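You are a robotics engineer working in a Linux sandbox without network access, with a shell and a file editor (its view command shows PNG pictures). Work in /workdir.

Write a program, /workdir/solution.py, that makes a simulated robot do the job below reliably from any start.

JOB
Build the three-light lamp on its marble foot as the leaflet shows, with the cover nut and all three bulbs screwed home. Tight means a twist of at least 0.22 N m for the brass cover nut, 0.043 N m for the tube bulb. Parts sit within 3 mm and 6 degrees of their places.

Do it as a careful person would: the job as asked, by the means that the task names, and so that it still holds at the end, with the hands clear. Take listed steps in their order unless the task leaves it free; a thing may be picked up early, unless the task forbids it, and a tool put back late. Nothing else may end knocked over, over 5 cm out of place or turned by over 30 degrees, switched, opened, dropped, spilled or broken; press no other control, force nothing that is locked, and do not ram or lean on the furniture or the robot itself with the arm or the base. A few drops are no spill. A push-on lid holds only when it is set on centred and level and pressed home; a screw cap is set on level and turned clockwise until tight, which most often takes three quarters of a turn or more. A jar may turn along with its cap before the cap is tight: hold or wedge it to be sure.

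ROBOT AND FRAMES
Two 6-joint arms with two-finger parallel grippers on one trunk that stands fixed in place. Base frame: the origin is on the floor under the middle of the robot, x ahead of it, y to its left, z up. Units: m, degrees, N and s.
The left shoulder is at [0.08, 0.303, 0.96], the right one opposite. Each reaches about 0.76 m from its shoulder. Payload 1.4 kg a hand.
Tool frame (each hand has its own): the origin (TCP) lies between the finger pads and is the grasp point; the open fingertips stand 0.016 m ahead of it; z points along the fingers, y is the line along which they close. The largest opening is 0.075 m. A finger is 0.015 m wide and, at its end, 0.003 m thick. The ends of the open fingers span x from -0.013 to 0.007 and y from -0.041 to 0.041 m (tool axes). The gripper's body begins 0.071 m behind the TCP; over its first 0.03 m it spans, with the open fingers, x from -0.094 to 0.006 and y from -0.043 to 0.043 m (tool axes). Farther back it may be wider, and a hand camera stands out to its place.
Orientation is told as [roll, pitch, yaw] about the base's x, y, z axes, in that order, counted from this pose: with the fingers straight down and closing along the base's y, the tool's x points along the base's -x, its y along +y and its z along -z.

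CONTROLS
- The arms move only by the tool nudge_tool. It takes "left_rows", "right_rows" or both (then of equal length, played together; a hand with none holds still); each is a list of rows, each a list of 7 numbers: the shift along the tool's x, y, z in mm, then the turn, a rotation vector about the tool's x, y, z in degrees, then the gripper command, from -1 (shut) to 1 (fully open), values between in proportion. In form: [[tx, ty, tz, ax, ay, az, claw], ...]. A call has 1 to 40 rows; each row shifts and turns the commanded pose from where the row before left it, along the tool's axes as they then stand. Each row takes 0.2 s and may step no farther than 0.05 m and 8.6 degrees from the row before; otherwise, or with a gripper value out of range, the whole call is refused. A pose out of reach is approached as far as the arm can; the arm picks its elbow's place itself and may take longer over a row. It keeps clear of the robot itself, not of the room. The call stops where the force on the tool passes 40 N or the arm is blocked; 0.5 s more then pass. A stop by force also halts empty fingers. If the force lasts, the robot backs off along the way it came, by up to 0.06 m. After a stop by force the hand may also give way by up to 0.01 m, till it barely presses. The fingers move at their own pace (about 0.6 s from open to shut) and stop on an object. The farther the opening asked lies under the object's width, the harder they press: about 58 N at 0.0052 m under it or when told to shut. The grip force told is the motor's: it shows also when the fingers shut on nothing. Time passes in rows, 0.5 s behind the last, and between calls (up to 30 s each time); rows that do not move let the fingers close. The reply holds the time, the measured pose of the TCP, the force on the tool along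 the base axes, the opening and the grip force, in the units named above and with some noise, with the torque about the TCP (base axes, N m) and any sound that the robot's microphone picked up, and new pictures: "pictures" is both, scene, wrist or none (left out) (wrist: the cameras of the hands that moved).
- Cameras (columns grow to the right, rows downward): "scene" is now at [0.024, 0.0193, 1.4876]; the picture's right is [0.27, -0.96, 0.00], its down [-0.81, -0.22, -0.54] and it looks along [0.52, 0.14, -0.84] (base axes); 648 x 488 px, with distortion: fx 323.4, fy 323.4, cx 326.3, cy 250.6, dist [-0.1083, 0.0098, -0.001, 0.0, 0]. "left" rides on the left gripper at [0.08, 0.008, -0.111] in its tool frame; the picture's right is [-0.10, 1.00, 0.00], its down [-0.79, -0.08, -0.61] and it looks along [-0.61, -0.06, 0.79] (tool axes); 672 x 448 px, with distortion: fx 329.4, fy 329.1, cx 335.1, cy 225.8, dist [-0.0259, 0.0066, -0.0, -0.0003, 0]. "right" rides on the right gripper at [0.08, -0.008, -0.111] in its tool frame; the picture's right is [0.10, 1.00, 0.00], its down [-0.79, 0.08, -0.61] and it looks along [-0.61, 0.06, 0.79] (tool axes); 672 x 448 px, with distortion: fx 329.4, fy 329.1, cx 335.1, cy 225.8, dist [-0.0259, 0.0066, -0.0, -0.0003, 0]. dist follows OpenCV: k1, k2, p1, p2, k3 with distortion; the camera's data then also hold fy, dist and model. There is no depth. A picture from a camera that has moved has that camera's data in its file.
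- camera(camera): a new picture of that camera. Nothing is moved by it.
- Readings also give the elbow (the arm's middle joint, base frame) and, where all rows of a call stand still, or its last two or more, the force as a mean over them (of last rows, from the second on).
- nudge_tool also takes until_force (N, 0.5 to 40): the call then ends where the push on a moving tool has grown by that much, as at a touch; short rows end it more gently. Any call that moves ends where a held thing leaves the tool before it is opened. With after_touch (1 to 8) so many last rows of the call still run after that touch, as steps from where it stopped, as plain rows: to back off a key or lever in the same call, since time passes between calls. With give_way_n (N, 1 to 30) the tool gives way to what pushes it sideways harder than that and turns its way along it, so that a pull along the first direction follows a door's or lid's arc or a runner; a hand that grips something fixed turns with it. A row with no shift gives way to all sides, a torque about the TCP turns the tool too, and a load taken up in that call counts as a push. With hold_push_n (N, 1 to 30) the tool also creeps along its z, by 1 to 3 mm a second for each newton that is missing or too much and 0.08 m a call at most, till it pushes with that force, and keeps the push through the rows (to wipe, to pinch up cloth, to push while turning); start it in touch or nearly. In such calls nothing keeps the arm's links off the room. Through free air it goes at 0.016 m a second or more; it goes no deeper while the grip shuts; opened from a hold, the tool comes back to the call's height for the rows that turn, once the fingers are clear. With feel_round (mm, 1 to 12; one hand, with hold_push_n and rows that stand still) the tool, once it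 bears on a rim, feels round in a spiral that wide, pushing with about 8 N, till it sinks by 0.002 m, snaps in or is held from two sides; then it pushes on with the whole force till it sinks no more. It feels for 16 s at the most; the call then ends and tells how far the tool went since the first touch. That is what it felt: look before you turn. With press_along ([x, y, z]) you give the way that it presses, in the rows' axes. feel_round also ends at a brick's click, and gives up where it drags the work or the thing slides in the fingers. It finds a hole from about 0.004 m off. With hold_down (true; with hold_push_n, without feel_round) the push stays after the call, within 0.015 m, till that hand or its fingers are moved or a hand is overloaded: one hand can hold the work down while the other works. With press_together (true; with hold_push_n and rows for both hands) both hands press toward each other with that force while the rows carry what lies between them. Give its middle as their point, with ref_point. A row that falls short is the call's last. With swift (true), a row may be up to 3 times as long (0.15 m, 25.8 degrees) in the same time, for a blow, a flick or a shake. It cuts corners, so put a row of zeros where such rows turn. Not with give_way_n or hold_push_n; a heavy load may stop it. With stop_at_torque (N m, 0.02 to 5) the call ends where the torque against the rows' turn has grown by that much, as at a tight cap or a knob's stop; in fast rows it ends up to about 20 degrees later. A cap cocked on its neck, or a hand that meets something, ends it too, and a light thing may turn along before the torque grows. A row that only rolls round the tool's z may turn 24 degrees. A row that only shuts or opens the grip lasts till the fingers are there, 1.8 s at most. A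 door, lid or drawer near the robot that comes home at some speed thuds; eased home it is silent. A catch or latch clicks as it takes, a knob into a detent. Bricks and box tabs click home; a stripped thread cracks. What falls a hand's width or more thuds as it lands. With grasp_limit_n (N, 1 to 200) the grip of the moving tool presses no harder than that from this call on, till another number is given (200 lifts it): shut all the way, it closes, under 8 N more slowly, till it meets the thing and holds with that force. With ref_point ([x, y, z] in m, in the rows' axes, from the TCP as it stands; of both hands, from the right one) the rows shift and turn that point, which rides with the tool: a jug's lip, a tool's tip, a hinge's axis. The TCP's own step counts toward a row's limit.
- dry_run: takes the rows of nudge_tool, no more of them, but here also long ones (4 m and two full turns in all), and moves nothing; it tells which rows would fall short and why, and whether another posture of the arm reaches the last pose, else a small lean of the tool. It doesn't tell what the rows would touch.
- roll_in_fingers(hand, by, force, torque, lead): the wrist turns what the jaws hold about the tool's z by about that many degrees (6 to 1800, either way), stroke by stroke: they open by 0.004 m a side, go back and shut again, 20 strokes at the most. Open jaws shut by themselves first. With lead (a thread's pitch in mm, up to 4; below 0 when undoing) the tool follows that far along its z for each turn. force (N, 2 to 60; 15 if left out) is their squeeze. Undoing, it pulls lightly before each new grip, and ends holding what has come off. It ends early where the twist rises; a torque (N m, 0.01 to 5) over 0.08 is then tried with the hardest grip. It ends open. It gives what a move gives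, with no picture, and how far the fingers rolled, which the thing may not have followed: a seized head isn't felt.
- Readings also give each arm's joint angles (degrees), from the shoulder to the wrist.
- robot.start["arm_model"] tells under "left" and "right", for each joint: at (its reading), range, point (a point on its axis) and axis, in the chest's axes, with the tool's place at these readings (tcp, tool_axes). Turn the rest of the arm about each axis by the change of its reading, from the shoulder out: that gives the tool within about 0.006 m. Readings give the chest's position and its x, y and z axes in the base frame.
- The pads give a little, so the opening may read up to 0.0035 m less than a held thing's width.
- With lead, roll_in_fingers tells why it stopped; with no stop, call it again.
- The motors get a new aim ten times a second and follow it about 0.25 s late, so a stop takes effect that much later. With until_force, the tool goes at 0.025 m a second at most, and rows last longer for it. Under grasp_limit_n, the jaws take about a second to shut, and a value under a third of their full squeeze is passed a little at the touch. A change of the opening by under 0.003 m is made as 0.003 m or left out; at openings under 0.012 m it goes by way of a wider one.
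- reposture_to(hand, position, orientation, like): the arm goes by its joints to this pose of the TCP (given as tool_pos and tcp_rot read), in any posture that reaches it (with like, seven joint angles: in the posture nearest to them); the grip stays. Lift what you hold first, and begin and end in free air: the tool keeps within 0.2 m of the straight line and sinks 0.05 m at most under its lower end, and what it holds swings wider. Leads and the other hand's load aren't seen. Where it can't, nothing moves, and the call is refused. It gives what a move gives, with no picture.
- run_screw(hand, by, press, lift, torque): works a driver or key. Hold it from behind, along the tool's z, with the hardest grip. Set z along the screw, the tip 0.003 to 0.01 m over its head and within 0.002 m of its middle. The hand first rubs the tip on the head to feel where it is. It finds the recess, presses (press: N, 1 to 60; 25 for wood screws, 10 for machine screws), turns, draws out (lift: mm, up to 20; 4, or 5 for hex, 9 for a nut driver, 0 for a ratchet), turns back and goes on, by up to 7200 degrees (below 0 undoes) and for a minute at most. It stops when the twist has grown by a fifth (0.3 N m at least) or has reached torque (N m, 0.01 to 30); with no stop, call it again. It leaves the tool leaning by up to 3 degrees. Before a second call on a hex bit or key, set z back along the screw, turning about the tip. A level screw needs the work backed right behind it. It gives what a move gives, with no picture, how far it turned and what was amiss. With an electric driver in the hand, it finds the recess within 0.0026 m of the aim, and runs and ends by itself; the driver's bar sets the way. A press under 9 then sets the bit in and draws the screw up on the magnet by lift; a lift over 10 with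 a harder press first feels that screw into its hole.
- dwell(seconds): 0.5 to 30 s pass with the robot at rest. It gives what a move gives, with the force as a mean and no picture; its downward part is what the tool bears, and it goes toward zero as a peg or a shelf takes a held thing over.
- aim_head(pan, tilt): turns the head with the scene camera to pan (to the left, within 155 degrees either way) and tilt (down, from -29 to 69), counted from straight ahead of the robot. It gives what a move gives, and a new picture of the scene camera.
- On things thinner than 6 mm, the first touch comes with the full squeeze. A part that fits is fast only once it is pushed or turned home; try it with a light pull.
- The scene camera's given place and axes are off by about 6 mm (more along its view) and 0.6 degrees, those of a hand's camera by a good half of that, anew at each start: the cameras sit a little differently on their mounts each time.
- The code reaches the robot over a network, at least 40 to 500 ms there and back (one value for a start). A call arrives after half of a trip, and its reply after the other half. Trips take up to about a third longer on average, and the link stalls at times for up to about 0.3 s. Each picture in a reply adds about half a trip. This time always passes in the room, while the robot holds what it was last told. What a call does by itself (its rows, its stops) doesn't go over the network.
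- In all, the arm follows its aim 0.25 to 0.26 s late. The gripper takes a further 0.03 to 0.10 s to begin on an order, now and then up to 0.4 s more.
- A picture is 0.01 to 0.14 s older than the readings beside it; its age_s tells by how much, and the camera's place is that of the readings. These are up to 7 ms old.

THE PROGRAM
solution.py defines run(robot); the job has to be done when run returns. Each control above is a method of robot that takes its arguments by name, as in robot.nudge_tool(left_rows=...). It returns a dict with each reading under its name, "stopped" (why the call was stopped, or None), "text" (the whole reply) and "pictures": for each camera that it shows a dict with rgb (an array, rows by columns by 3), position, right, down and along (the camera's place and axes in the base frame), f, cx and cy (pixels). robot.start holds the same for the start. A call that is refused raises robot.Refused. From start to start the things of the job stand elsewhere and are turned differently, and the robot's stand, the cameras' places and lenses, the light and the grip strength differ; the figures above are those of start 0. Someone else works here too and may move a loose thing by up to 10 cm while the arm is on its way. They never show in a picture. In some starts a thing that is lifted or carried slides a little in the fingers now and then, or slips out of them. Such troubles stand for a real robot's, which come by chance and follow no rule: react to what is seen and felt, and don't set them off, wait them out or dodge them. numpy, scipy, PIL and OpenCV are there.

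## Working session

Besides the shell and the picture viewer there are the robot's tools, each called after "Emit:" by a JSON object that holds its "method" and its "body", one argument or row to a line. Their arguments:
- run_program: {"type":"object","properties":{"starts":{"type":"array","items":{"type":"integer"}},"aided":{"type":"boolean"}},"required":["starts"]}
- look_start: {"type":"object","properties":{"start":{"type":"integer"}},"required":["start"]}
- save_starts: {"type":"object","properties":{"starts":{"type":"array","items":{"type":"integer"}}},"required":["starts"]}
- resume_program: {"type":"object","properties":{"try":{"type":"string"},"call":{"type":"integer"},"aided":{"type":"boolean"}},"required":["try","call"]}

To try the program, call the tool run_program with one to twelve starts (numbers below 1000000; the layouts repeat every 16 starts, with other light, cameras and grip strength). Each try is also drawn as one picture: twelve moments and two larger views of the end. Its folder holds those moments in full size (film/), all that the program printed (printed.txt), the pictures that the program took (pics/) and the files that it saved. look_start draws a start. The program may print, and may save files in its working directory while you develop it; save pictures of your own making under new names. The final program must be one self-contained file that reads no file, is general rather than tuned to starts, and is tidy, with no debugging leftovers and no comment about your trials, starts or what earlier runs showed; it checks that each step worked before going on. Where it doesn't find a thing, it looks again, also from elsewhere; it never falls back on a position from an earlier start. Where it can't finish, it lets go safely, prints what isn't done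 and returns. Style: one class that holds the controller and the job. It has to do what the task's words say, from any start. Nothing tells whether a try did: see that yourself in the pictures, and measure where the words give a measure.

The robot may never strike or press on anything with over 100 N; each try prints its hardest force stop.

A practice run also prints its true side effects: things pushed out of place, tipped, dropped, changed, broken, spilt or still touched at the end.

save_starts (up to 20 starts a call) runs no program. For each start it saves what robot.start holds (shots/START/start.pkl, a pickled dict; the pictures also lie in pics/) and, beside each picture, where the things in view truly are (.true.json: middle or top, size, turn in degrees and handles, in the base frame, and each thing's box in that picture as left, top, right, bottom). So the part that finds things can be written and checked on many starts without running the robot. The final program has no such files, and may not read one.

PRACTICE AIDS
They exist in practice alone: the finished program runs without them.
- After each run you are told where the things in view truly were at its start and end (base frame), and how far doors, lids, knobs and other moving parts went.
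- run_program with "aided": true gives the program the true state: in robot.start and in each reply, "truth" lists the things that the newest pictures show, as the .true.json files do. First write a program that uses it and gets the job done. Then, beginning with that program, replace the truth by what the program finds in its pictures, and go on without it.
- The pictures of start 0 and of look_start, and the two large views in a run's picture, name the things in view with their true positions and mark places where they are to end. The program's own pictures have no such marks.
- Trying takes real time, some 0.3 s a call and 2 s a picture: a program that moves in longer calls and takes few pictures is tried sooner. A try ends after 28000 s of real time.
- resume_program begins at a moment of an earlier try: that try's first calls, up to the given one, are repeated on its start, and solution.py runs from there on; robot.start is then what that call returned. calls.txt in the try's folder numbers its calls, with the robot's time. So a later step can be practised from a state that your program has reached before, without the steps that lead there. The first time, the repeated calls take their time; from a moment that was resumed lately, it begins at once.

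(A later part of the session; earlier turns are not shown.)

```bash
cd /workdir && ls && wc -l src/* && cat build.py
```

```text
__pycache__
build.py
devlib.py
devrun.py
dims.py
dv.py
errfit.py
final.py
fits.py
kin.py
kin0.py
lg
mont.py
pics
rect.py
runs
sfm.py
shots
sol_dev.py
solution.py
src
src_029
src_034
start0
t_ba.py
tmp
zoom.py
   310 src/a_head.py
   143 src/b1_shapes.py
   157 src/b2_fit.py
   229 src/b3_find.py
   123 src/b4_plan.py
   209 src/c_ctl.py
    91 src/d_look.py
   308 src/e_plan.py
   206 src/f_skill.py
   201 src/g_hand.py
   123 src/h_job.py
  2100 total
"""src/*.py -> final.py (self-contained, no dev lines)"""
import glob,re,ast
src=''.join(open(f).read() for f in sorted(glob.glob('/workdir/src/*.py')))
out=''.join(l for l in src.splitlines(True) if not l.rstrip().endswith('#D'))
ast.parse(out)
assert not re.search(r'self\.(say|show|mark|heard)\(',out)
open('/workdir/final.py','w').write(out)
print(len(out.splitlines()),'lines, longest',max(map(len,out.splitlines())))
```

```bash
cd /workdir && cat src/b4_plan.py src/e_plan.py
```

```text
# ---------------------------------------------------------------- holds and the room they need

# height on the thing, its width there, how far ahead of the TCP the pads meet it, how much wider they open (mm); its use
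BUILD, CARRY, PINCH, ENDWISE = range(4)
GRIPS = {"foot": [(62, 7.2, 0, 20, BUILD)],
         "column": [(55.5, 41.2, 2, 20, BUILD), (25, 45.6, 3, 20, CARRY)],
         "hub": [(12.5, 58, 7, 17, BUILD), (4, 58, 7, 17, PINCH)],
         "arm": [(62, 19.3, 0, 20, BUILD), (13, 28.8, 6, 20, CARRY), (66, 19.3, 8, 20, PINCH), (38, 19.3, 7, 20, PINCH)],
         "nut": [(26, 27.9, 3, 20, BUILD), (1, 54, 5, 20, PINCH)],
         "cup": [(10.6, 51, 9, 20, BUILD), (5, 50, 11.5, 20, PINCH)],
         "sleeve": [(38.5, 37.9, 3, 20, BUILD), (14, 26.9, 5, 20, CARRY)],
         "shade": [(62, 63.5, 9, 11.5, BUILD)],
         "bulb": [(42, 24, 3, 20, BUILD), (34, 24, 7, 20, CARRY), (23, 24, 7, 20, CARRY), (4.5, 13, 7, 20, CARRY),
                  (42, 24, 10, 10, PINCH), (28, 24, 10, 10, PINCH), (28.85, 57.7, 10, 12, ENDWISE)]}
SQUEEZE = {"foot": 200, "column": 30, "hub": 35, "arm": 45, "nut": 30, "cup": 18, "sleeve": 18, "shade": 14, "bulb": 14}
DROOP = {"foot": 0.022}      # how far a thing's weight pulls the hand down
TILTS = np.r_[-165:-14:15, 0, 8, 15, 22, 30, 37, 45, 52, 60:181:15] * DEG
SPINS = upright(0, 0, 0) @ pose(turn=np.outer(np.arange(36) * 10 * DEG, UP))
WIDE = 0.075        # the largest opening
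BACK = 0.065        # how far the hand draws back from a hold
CAMERA = np.array([0.08, 0, -0.111])

# balls that fill the hand: x, y, z and radius in mm
FINGER_BALLS = np.array([(x, y, z, r) for xs, y, z, r in [
    ((-2, 5), 1.7, 12, 3), ((-11, -4, 3), 2.7, 3, 4), ((-19, -8, 2), 4, -8, 5.5), ((-29, -14, 0), 7.5, -22, 8),
    ((-44, -23, -3), 11, -38, 11), ((-68, -48, -28, -6), 14, -56, 14)] for x in xs]) * MM
BODY_BALLS = np.array([(x, y, -86, 23) for x in (-80, -56, -32, -8) for y in (-29, 0, 29)]
                      + [(-44, 0, -125, 40), (-44, 0, -166, 46), (88, 0, -121, 31), (25, 0, -115, 14),
                         (52, 0, -118, 14)]) * MM
FINGER_CORNERS = np.array([(x, y, z) for x, z, ys in [(7, 15, (0, 3)), (-4, 15, (0, 3)), (-17, 0, (6,)), (-80, -53, (25,))]
                           for y in ys]) * MM


def both_fingers(points, opening):
    points = points + np.multiply.outer(opening / 2, (0, 1, 0))[..., None, :]
    return np.concatenate([points, points * (1, -1, 1)], -2)


def widest_between(shape, tool):
    """The opening at which the fingers, or a slightly larger pair, would first meet a thing."""
    x, y, z = carry(inv(tool), shape.spots).T / MM
    between = (z < 16) & (x < 8) & (x > np.interp(z, (-76, -53, -32, -10, 0, 15), (-94, -80, -45, -26, -17, -4)) - 2)
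    return 2 * MM * (np.abs(y) - np.interp(z, (-53, -15), (3, 0)))[between].max(initial=0)


def holds_of(kind):
    """The tool poses, in a thing's own frame, at which the hand may hold it."""
    spins = np.arange(3, 36, 6) if kind == "hub" else np.arange(36)
    grip, tilt, spin = (a.ravel() for a in np.meshgrid(np.arange(len(GRIPS[kind])), TILTS, spins, indexing="ij"))
    height, width, lead, spare, use = np.array(GRIPS[kind], float)[grip].T
    T = (SPINS[spin] @ tool_pose(np.outer(height * MM, UP), 0 * tilt, tilt)
         @ pose(np.outer(-lead * MM, UP), np.outer(use == ENDWISE, 90 * DEG * UP)))
    _, first, family = np.unique(np.c_[grip, tilt, spin % {"arm": 36, "hub": 12}.get(kind, 1)], axis=0,
                                 return_index=True, return_inverse=True)
    skin = cKDTree(SHAPES[kind].skin)
    clear = np.array([widest_between(SHAPES[kind], T[k]) < (width[k] + 3.5) * MM
                      and (skin.query(carry(T[k], BODY_BALLS[:, :3]))[0] > BODY_BALLS[:, 3]).all() for k in first])[family]
    clear &= (use != ENDWISE) | (np.abs(np.cos(tilt)) < 0.1)
    builds, doubt = (use == BUILD) & (tilt >= 0) & (tilt < 46 * DEG), np.array([0.0, 0, 2, 3])[use.astype(int)]
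    if kind == "arm":
        eye = np.array([(x, y, 14) for x in (-5, 5) for y in (-10, 0, 10)]) * MM - (EYE, 0, 0)
        doubt[builds] = [2 * hidden(carry(tool, CAMERA), eye, [(SHAPES[kind], np.eye(4)), *hand_shapes(tool, 0.019)]).mean()
                         for tool in T[builds]]
    return Record(T=T, width=width * MM, tilt=tilt, family=family, clear=clear, opening=(width + spare) * MM,
                  builds=builds, doubt=doubt, passes=clear & (use == CARRY) & (height < 25) & (np.abs(tilt + np.pi / 2) < 0.3))


HOLDS = {kind: holds_of(kind) for kind in GRIPS}


def arm_balls(hand, tools, opening):
    """Middles and radii of balls that fill fingers, hand and forearm at each tool pose."""
    points = forward(hand, inverse(hand, tools)[0])[1]
    fore = points[:, 3, None] + np.linspace(0, 1, 5)[:, None] * (points[:, 2, None] - points[:, 3, None])
    return (np.concatenate([carry(tools, both_fingers(FINGER_BALLS[:, :3], opening)), carry(tools, BODY_BALLS[:, :3]),
                            fore], 1), np.r_[FINGER_BALLS[:, 3], FINGER_BALLS[:, 3], BODY_BALLS[:, 3], [0.05] * 5])


def padded(middles, radii, more=0.0):
    """An arm's balls with the room that the robot keeps between its arms."""
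    return middles, radii + np.where(radii > 0.02, 14 * MM, MM) + more


def finger_height(tools, opening):
    return carry(tools, both_fingers(FINGER_CORNERS, opening))[..., 2].min(-1) - TABLE


def gaps(room, middles, radii):
    """How far each set of balls keeps from the points in the room, the other arm and the robot's deck and shoulders."""
    near = np.minimum(room.tree.query(middles, distance_upper_bound=0.085)[0], 0.085) + room.slack
    deck = norm(np.maximum(np.abs(middles - (-0.2, 0, 0.83)) - (0.36, 0.42, 0.063), 0)) - 4 * MM
    shoulders = norm(np.maximum(np.abs(np.abs(middles) - (0.06, 0.3, 0.94)) - (0, 0, 0.05), 0)) - 0.056
    near = np.minimum(near, np.minimum(deck, shoulders))
    for middle, radius in room.balls:
        near = np.minimum(near, norm(middles - middle) - radius)
    return (near - radii).min(-1)


def hand_gaps(room, hand, tools, opening):
    middles, radii = arm_balls(hand, tools, opening)
    body = 2 * len(FINGER_BALLS)
    return np.minimum(gaps(room, middles, radii), (middles[:, body:, 2] - radii[body:]).min(1) - TABLE)


def crowding(gap):
    """The cost of coming this near to something."""
    return np.where(gap > 1.5 * MM, (np.maximum(12 * MM - gap, 0) / (4.5 * MM)) ** 2, np.inf)


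def cheapest(costs, further, most=900):
    """The choice whose known cost and further cost add up least, and that sum. Further costs are found lazily."""
    order, best = np.argsort(costs)[:most], (None, np.inf)
    for first in range(0, len(order), 60):
        batch = order[first:first + 60]
        batch = batch[costs[batch] < best[1]]
        if not len(batch):
            break
        total = costs[batch] + further(batch)
        if total.min() < best[1]:
            best = batch[total.argmin()], total.min()
    return best

    # ------------------------------------------------------------ planning

    def room(self, hand=None, but=(), more=()):
        """What a hand has to keep clear of: things, clutter and, if the hand is named, the other arm.

        After setbacks, it may pass closer."""
        things = self.shapes(*but, *[part for part in self.parts if part.hand and part.hand == hand]) + list(more)
        points = np.vstack([self.clutter] + [carry(T, shape.skin) for shape, T in things])
        balls = []
        if hand:
            middles, radii = padded(*arm_balls(OTHER[hand], self.tool(OTHER[hand])[None], self.width(OTHER[hand])))
            radii[radii > 0.013] += 8 * MM
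            balls = list(zip(middles[0], radii))
        return Record(tree=cKDTree(points, balanced_tree=False), balls=balls, slack=min(self.setbacks, 4) * MM)

    def strain(self, hand, tools):
        """The cost of standing near the ends of the joints, with a stretched elbow, or swung in close before the body."""
        errors = self.errors[hand]
        q, room = inverse(hand, shifted(inv(self.level) @ tools, -errors[13:16]), errors[:6])
        excess = [(18 * DEG - room) / 8, (62 * DEG - q[..., 2]) / 15, (np.abs(q[..., 0]) - 72 * DEG) / 12]
        return np.where(room > 4 * DEG, ((np.maximum(excess, 0) / DEG) ** 2).sum(0), np.inf)

    def reach_cost(self, hand, tools, opening, rise):
        """The cost of holding at tool poses, drawing back from them and rising from them."""
        cost = np.full(len(tools), np.inf)
        k = (finger_height(tools, opening) > 0.5 * MM) & (tools[:, 2, 2] < 0.3)
        stations = [tools[k], tools[k] @ pose((0, 0, -BACK)), shifted(tools[k], rise * UP)]
        cost[k] = (np.max([self.strain(hand, T) for T in stations], 0)
                   + ((np.arccos(np.minimum(-tools[k, 2, 2], 1)) - 20 * DEG) / (25 * DEG)) ** 2 + (np.abs(tools[k, 2, 1]) / 0.25) ** 2)
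        return cost

    def room_cost(self, hand, tools, opening, rise, room):
        stations = [tools @ pose((0, 0, -share * BACK)) for share in (0, 0.3, 1)]
        stations += [shifted(tools, share * rise * UP) for share in (0.4, 1)]
        return crowding(np.min([hand_gaps(room, hand, T, opening) for T in stations], 0))

    def hold_costs(self, hand, kind, T, rise, room, building=False):
        """The cost of each of a thing's holds where it rests at T."""
        holds = HOLDS[kind]
        tools = T @ holds.T
        cost = self.reach_cost(hand, tools, holds.opening, rise) + holds.doubt
        cost[(cost > 12) | ~holds.clear | (building & ~holds.builds)] = np.inf
        if len(k := np.flatnonzero(np.isfinite(cost))):
            cost[k] += self.room_cost(hand, tools[k], holds.opening[k], rise, room)
        return cost + self.setbacks * self.dice.random(holds.family.max() + 1)[holds.family]

    def bare_room(self, things):
        """For each cell of the map, how far the table is bare round it."""
        covered = np.any([footprint(*thing) for thing in things], 0)
        return np.minimum(distance_to(~self.free) + 5 * MM, distance_to(covered))

    def free_spots(self, kind, count, keep_off):
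        """Poses, at random, at which a thing could rest on bare table with room round it, and their costs."""
        room = self.bare_room(keep_off)
        cells = np.argwhere(room > 0.02)
        spots = MAP[tuple(cells[self.dice.integers(len(cells), size=count)].T)]
        poses = pose(np.c_[spots, 0 * spots[:, 0]], np.outer(self.dice.uniform(0, 2 * np.pi, count), UP)) @ usual_rests(kind)[0]
        gap = room[cells_at(carry(poses, thinned(SHAPES[kind].corners, 15 * MM)))].min(1)
        return poses, np.where(gap > 0.015, (np.maximum(0.04 - gap, 0) / 0.015) ** 2, np.inf)

    def free_holes(self, block, count):
        """Poses, at random, at which a bulb could stand in the block, and their costs."""
        poses = block.T @ pose(np.outer(self.dice.choice(HOLES, count) * MM, (1, 0, 0)) + 4 * MM * UP)
        taken = np.any([norm((poses - bulb.T)[:, :3, 3]) < 0.01 for bulb in self.loose("bulb")], 0)
        return poses @ SPINS[self.dice.integers(36, size=count)], np.where(taken, np.inf, 0)

    def draw(self, costs, count):
        odds = np.exp((costs.min() - costs) / 1.5)
        return self.dice.choice(len(costs), count, p=odds / odds.sum())

    def plan_relay(self, part, giver, starts, taker, ends, ghosts=(), count=30000):
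        """The best way to set a thing down on the table, so that it can be taken on from there."""
        holds = HOLDS[part.kind]
        i, j = self.draw(starts.costs, count), self.draw(ends, count)
        poses, cost = self.free_spots(part.kind, count, self.shapes(part) + list(ghosts))
        if part.kind == "bulb" and part.hand and holds.builds[part.hold_index] and self.loose("block"):
            poses, cost = self.free_holes(self.loose("block")[0], count)
        elif part.kind == "bulb":       # lying, and rolled so that the hand is on top
            rolls = self.dice.normal(0, 15 * DEG, count) - np.arctan2(starts.T[i, 1, 2], starts.T[i, 0, 2])
            poses = poses @ pose(turn=np.outer(rolls, UP))
        give, take = poses @ starts.T[i], poses @ holds.T[j]
        cost += starts.costs[i] + ends[j] + 2 * norm(poses[:, :2, 3] - part.T[:2, 3])
        k = np.isfinite(cost)
        cost[k] += (self.reach_cost(giver, give[k], starts.opening[i[k]], BACK)
                    + self.reach_cost(taker, take[k], holds.opening[j[k]], BACK))
        now, later = self.room(but=[part]), self.room(but=[part], more=ghosts)
        k, total = cheapest(cost, lambda k: self.room_cost(giver, give[k], starts.opening[i[k]], BACK, now)
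                            + self.room_cost(taker, take[k], holds.opening[j[k]], BACK, later))
        return Record(way="table", hand=giver, cost=total + 4, **{} if k is None else dict(hold=i[k], T=poses[k]))

    def plan_handover(self, part, giver, starts, ends, count=40000):
        """The best way to pass a thing to the other hand in the air, low over bare table."""
        holds, taker, dice = HOLDS[part.kind], OTHER[giver], self.dice
        i, j = self.draw(starts.costs, count), self.draw(ends, count)
        at = dice.uniform((0.24, -0.25, 0.84), (0.5, 0.25, 1.08), (count, 3))
        take = tool_pose(at, dice.uniform(-130, 30, count) * DEG * SIDE[taker], dice.uniform(0, 100, count) * DEG)
        take = take @ pose(turn=np.outer(dice.normal(0, 25 * DEG, count), UP))
        poses = take @ inv(holds.T)[j]
        give = poses @ starts.T[i]
        cost = starts.costs[i] + ends[j] + 10 * (at[:, 2] - 0.84) + 2 * (1 + take[:, 2, 2]) ** 2
        cost += (np.maximum(0.06 - self.bare_room(self.shapes(part))[cells_at(at)], 0) / 0.04) ** 2 + 3 * ~self.free[cells_at(at)]
        cost += np.where((give[:, :3, 2] * take[:, :3, 2]).sum(1) < 0.4, 0, np.inf)
        for hand, tools in ((giver, give), (taker, take)):
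            for back in (0, BACK):
                k = np.isfinite(cost)
                cost[k] += self.strain(hand, tools[k] @ pose((0, 0, -back))) / 2
        room = self.room(but=[part])

        def further(k):
            ways = []
            for hand, tools, shut, wide in ((giver, give[k], starts.width[i[k]], starts.opening[i[k]]),
                                            (taker, take[k], holds.width[j[k]], holds.opening[j[k]])):
                stages = [(0, shut), (0, (shut + wide) / 2), *[(back, wide) for back in (0, 0.012, 0.03, BACK)]]
                ways.append([padded(*arm_balls(hand, tools @ pose((0, 0, -back)), opening)) for back, opening in stages])
            pairs = [(ways[0][0], arm) for arm in ways[1]] + [(arm, ways[1][0]) for arm in ways[0][1:]]
            apart = np.min([(norm(a[:, :, None] - b[:, None]) - ra[:, None] - rb).min((1, 2)) for (a, ra), (b, rb) in pairs], 0)
            clear = np.min([np.minimum(gaps(room, a, r), (a[..., 2] - r).min(1) - TABLE) for a, r in ways[0][2:] + ways[1][2:]], 0)
            return crowding(apart) + crowding(clear - 0.005)

        k, total = cheapest(cost, further)
        return Record(way="air", hand=giver, cost=total + 4,
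                      **{} if k is None else dict(hold=i[k], T=poses[k], next_hold=j[k]))

    def start_holds(self, part):
        """For each hand that could take a thing, or has it: the holds to start from."""
        holds, starts = HOLDS[part.kind], {}
        if part.hand:
            k = np.array([part.hold_index])
            return {part.hand: Record(T=part.hold[None], costs=np.zeros(1), width=holds.width[k], opening=holds.opening[k], index=k)}
        room = self.room(but=[part])
        for hand in HANDS:
            costs = self.hold_costs(hand, part.kind, part.T, BACK, room)
            if len(k := np.flatnonzero(np.isfinite(costs))):
                starts[hand] = Record(T=holds.T[k], costs=costs[k], width=holds.width[k], opening=holds.opening[k], index=k)
        return starts

    def end_holds(self, part, seat):
        """For each hand that reaches a seat: what each hold costs there."""
        holds, room, ends = HOLDS[part.kind], self.room(but=[part]), {}
        for hand in HANDS:
            costs = self.hold_costs(hand, part.kind, seat, SEATS[part.kind][1] * MM + 0.03, room, building=True)
            costs += 12 * max(SIDE[OTHER[hand]] * seat[1, 0] * (part.kind == "arm"), 0) ** 2     # it would block the other's view
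            best = np.full(holds.family.max() + 1, np.inf)
            np.minimum.at(best, holds.family, costs)
            if np.isfinite(best).any():
                ends[hand] = best[holds.family]
        return ends

    def plan_relays(self, part, starts, ends, ghosts=()):
        if part.kind == "bulb":
            ends = {hand: np.where(HOLDS["bulb"].passes | HOLDS["bulb"].builds, 5.0, np.inf) for hand in HANDS}
        return [self.plan_relay(part, giver, starts[giver], taker, ends[taker], ghosts) for giver in starts for taker in ends]

    def best_leg(self, legs, starts):
        leg = min(legs, key=lambda leg: leg.cost, default=Record(cost=np.inf))
        if np.isfinite(leg.cost):
            leg.hold = starts[leg.hand].index[leg.hold]
        return leg

    def best_turn(self, part, seat):
        """The turn on its seat, among those that a held part's shape allows, at which the hand has it easiest; its cost."""
        turns, rise = SPINS[::{"arm": 36, "hub": 12}.get(part.kind, 1)], SEATS[part.kind][1] * MM + 0.03
        tools, opening = seat @ turns @ part.hold, np.full(len(turns), HOLDS[part.kind].opening[part.hold_index])
        room = self.room(but=[part])
        k, cost = cheapest(self.reach_cost(part.hand, tools, opening, rise),
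                           lambda k: self.room_cost(part.hand, tools[k], opening[k], rise, room))
        return turns[k or 0], cost

    def plan_move(self, part, seat, ends, detours):
        """The first leg of the best way to bring a thing to its seat."""
        starts, legs = self.start_holds(part), []
        for hand in HANDS:
            if hand in starts and hand in ends:
                costs = starts[hand].costs + ends[hand][starts[hand].index]
                if part.hand:
                    costs[0] = self.best_turn(part, seat)[1] / 2 if HOLDS[part.kind].builds[part.hold_index] else np.inf
                legs.append(Record(way="direct", hand=hand, cost=costs.min(), hold=costs.argmin()))
            if detours and hand in starts and OTHER[hand] in ends and part.T[2, 2] < 0.9:
                legs.append(self.plan_handover(part, hand, starts[hand], ends[OTHER[hand]]))
        if detours and min([leg.cost for leg in legs] + [np.inf]) > 6 + 3 * (part.kind == "bulb"):
            legs += self.plan_relays(part, starts, ends, lamp_at(self.site))
        return self.best_leg(legs, starts)

    def plan_route(self, hand, start, end):
        """Stations between which the hand can swing, with what it holds, clear of everything."""
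        room, opening = self.room(hand), self.opening[hand] or self.width(hand)
        load = [carry(inv(part.hold), thinned(SHAPES[part.kind].skin, 0.012)) for part in self.parts if part.hand == hand]

        def gap(tools):
            found = [hand_gaps(room, hand, tools, opening), finger_height(tools, opening)]
            for points in load:
                points = carry(tools, points)
                found += [gaps(room, points, 2 * MM), points[..., 2].min(1) - TABLE]
            return np.min(found, 0)

        ends = inverse(hand, np.array([start, end]))[0]
        end_gaps = gap(np.array([start, end]))
        for margin, count, spread in ((0.028, 40, 0.1), (0.016, 80, 0.14), (0.006, 120, 0.14), (0.004, 300, 0.1)):
            stations = forward(hand, ends[0] + self.dice.uniform(-0.3, 1.3, (count, 1)).clip(0, 1) * (ends[1] - ends[0]))[0]
            stations = shifted(stations, self.dice.normal(0, spread / 2, (count, 3)) * (1, 1, 0)
                               + np.outer(self.dice.uniform(0, 1.5 * spread, count), UP))
            stations = stations @ pose(turn=np.outer(self.dice.uniform(0, 3 * spread, count), (0, -1, 0)))
            over_table = distance_to(~self.free)[cells_at(stations[:, :3, 3])] > (margin if load and margin > 0.01 else -1)
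            stations = stations[np.isfinite(self.strain(hand, stations)) & over_table]
            stations = np.array([start, end, *stations[gap(stations) > margin]] if len(stations) else [start, end])
            q = inverse(hand, stations)[0]
            lengths = norm((q[:, None] - q) * (0.4, 0.35, 0.3, 0.2, 0.15, 0.08)) + 0.03
            checked = set()
            for _ in range(150):
                before = sparse.csgraph.dijkstra(lengths, indices=1, return_predecessors=True)[1]
                path = [0]
                while path[-1] > 1 or len(path) == 1:
                    path.append(before[path[-1]])
                if path[-1] < 0:
                    break
                for a, b in set(zip(path, path[1:])) - checked:
                    tools = forward(hand, np.linspace(q[a], q[b], int(lengths[a, b] / 0.012) + 2))[0]
                    need = end_gaps[:, None] - 2 * MM + 0.25 * norm(tools[:, :3, 3] - stations[:2, None, :3, 3])
                    if (gap(tools) < np.minimum(need.min(0), margin)).any():
                        lengths[a, b] = lengths[b, a] = 0
                        break
                    checked.add((a, b))
                else:
                    return list(stations[path[1:]])
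        raise Setback(f"no free way for the {hand} hand")

    def plan_site(self):
        """The pose of the foot, turned as the hub is to be, at which both hands reach the lamp best."""
        foot, holds = self.loose("foot")[0], HOLDS["bulb"]
        tools, reaches = holds.T[holds.builds], np.arange(0.15, 0.72, 0.02)
        spots = np.vstack([foot.T[:2, 3], np.mgrid[0.34:0.47:0.01, -0.08:0.19:0.01].reshape(2, -1).T])
        spot, yaw = (a.ravel() for a in np.mgrid[:len(spots), 0:120:10])
        sites = pose(np.c_[spots[spot], np.full(len(spot), TABLE)], np.outer(yaw * DEG, UP))
        axes = np.stack([seat_on(sites, "arm", stack)[:, :2, 3] for stack in range(3)] + [spots[spot]], 1)
        cost = 2.0 * (spot > 0)
        for hand in HANDS:
            way = np.array([0.8, -0.6 * SIDE[hand], 0])
            ease = [self.reach_cost(hand, shifted(tools, shoulder(hand) + reach * way - 0.075 * UP), 0.04 + 0 * tools[:, 0, 0],
                                    0.08).min() for reach in reaches]
            cost += 2 * np.interp(norm(axes - shoulder(hand)[:2]), reaches, np.minimum(ease, 4)).sum(1)
        cells = cells_at(axes)
        edge = distance_to(~self.free | footprint(SHAPES["block"], self.loose("block")[0].T) if self.loose("block") else ~self.free)
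        cost += np.where((edge[cells][:, STEM] > 0.07) | (spot == 0), 0, np.inf)
        cost += ((np.maximum(0.07 - cKDTree(self.clutter[self.clutter[:, 2] > TABLE + 0.06, :2]).query(axes)[0], 0) / 0.02) ** 2).sum(1)
        for part in self.parts:
            if part.kind in SEATS:
                gap = distance_to(footprint(SHAPES[part.kind], part.T))[cells]
                late = part.kind not in ("column", "hub")
                cost += 1.5 * ((gap[:, STEM] < 0.08) & (spot > 0) | late & (gap.min(1) < 0.04))
        self.say("site", sites[cost.argmin()][:2, 3], yaw[cost.argmin()], cost.min(), cost[spot == 0].min())  #D
        return sites[cost.argmin()]

    def in_the_way(self, part):
        """Whether a loose part stands where the foot is to go, or couldn't be taken once the lamp has grown."""
        foot = self.loose("foot")[0]
        gap = norm(carry(part.T, SHAPES[part.kind].spots)[:, :2] - self.site[:2, 3]).min()
        if gap > 0.22:
            return False
        if gap < 0.078 and norm(foot.T[:3, 3] - self.site[:3, 3]) > 0.012:
            return True
        kinds = [*SEATS, None]
        lamp = lamp_at(self.site, kinds[kinds.index(part.kind) + (COUNTS[part.kind] > 1)])
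        earlier = [other for other in self.parts if other.kind in kinds[:kinds.index(part.kind)]]
        room = self.room(but=[part, foot, *earlier], more=lamp)
        return min(self.hold_costs(hand, part.kind, part.T, BACK, room, part.kind != "bulb").min() for hand in HANDS) > 4

    def plan_view(self, hand, point, rise, distance, bearings, subjects=(), busy=(), count=6000):
        """A pose from which a hand's camera sees a point, from about that far and that steeply, and across the bearings."""
        dice = self.dice
        bearing, rises = dice.uniform(-np.pi, np.pi, count), rise + dice.uniform(-12, 35, count) * DEG
        distances = distance + 0.24 * dice.random(count) ** 1.5
        eyes = point + distances[:, None] * np.c_[-np.cos(rises) * np.cos(bearing), -np.cos(rises) * np.sin(bearing), np.sin(rises)]
        aside, below = dice.uniform(-25, 25, count) * DEG, dice.uniform(16, 32, count) * DEG
        tools = tool_pose(eyes, bearing + aside, np.pi / 2 - rises - below) @ pose(-CAMERA)
        cost = (self.strain(hand, tools) + ((distances - distance) / 0.07) ** 2 + ((rises - rise) / (20 * DEG)) ** 2
                + sum(6 * np.cos(bearing - other) ** 2 for other in bearings) + (aside / (30 * DEG)) ** 2)
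        room = self.room(hand)
        for T in busy:
            middles, radii = padded(*arm_balls(OTHER[hand], T[None], WIDE), 0.025)
            room.balls += list(zip(middles[0], radii))
        things = self.shapes(*subjects) + hand_shapes(self.tool(OTHER[hand]), self.width(OTHER[hand]))
        probes = point + np.array([(x, y, z) for x, y in ((16, 0), (-16, 0), (0, 16), (0, -16)) for z in (-20, -5, 15)]) * MM

        def further(k):
            cost = crowding(hand_gaps(room, hand, tools[k], WIDE) - 0.012)
            return [c + 16 * hidden(eyes[n], probes, things).mean() if c < 6 else np.inf for n, c in zip(k, cost)]

        k, total = cheapest(cost, further, 3000)
        self.say("view", hand, total, None if k is None else (bearing[k] / DEG, rises[k] / DEG, distances[k] * 100))  #D
        return Record(cost=total, **{} if k is None else dict(T=tools[k], bearing=bearing[k]))

    def plan_strokes(self, part):
        """The hand, the first hold and the angle of the best stroke that turns a part clockwise."""
        holds, room, strokes = HOLDS[part.kind], self.room(but=[part]), []
        middle = shifted(self.seat(part.kind, part.stack), THREADS[part.kind].start / 2 * MM * UP)
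        for hand in HANDS:
            costs = self.hold_costs(hand, part.kind, middle, 0.02, room, building=True) + (holds.tilt / (25 * DEG)) ** 2
            worst = costs = costs.reshape(-1, 36)
            for steps in range(1, 17):
                worst = np.maximum(worst, np.roll(costs, steps, 1))
                if steps >= 4:
                    strokes.append((worst.min() + 70 / steps, hand, worst.argmin(), steps))
        cost, hand, index, steps = min(strokes)
        self.say("strokes", hand, cost, holds.tilt[index] / DEG, steps)  #D
        if not np.isfinite(cost):
            raise Setback(f"no room to turn the {part.kind}")
        return hand, holds.T[index], steps * 10 * DEG
```

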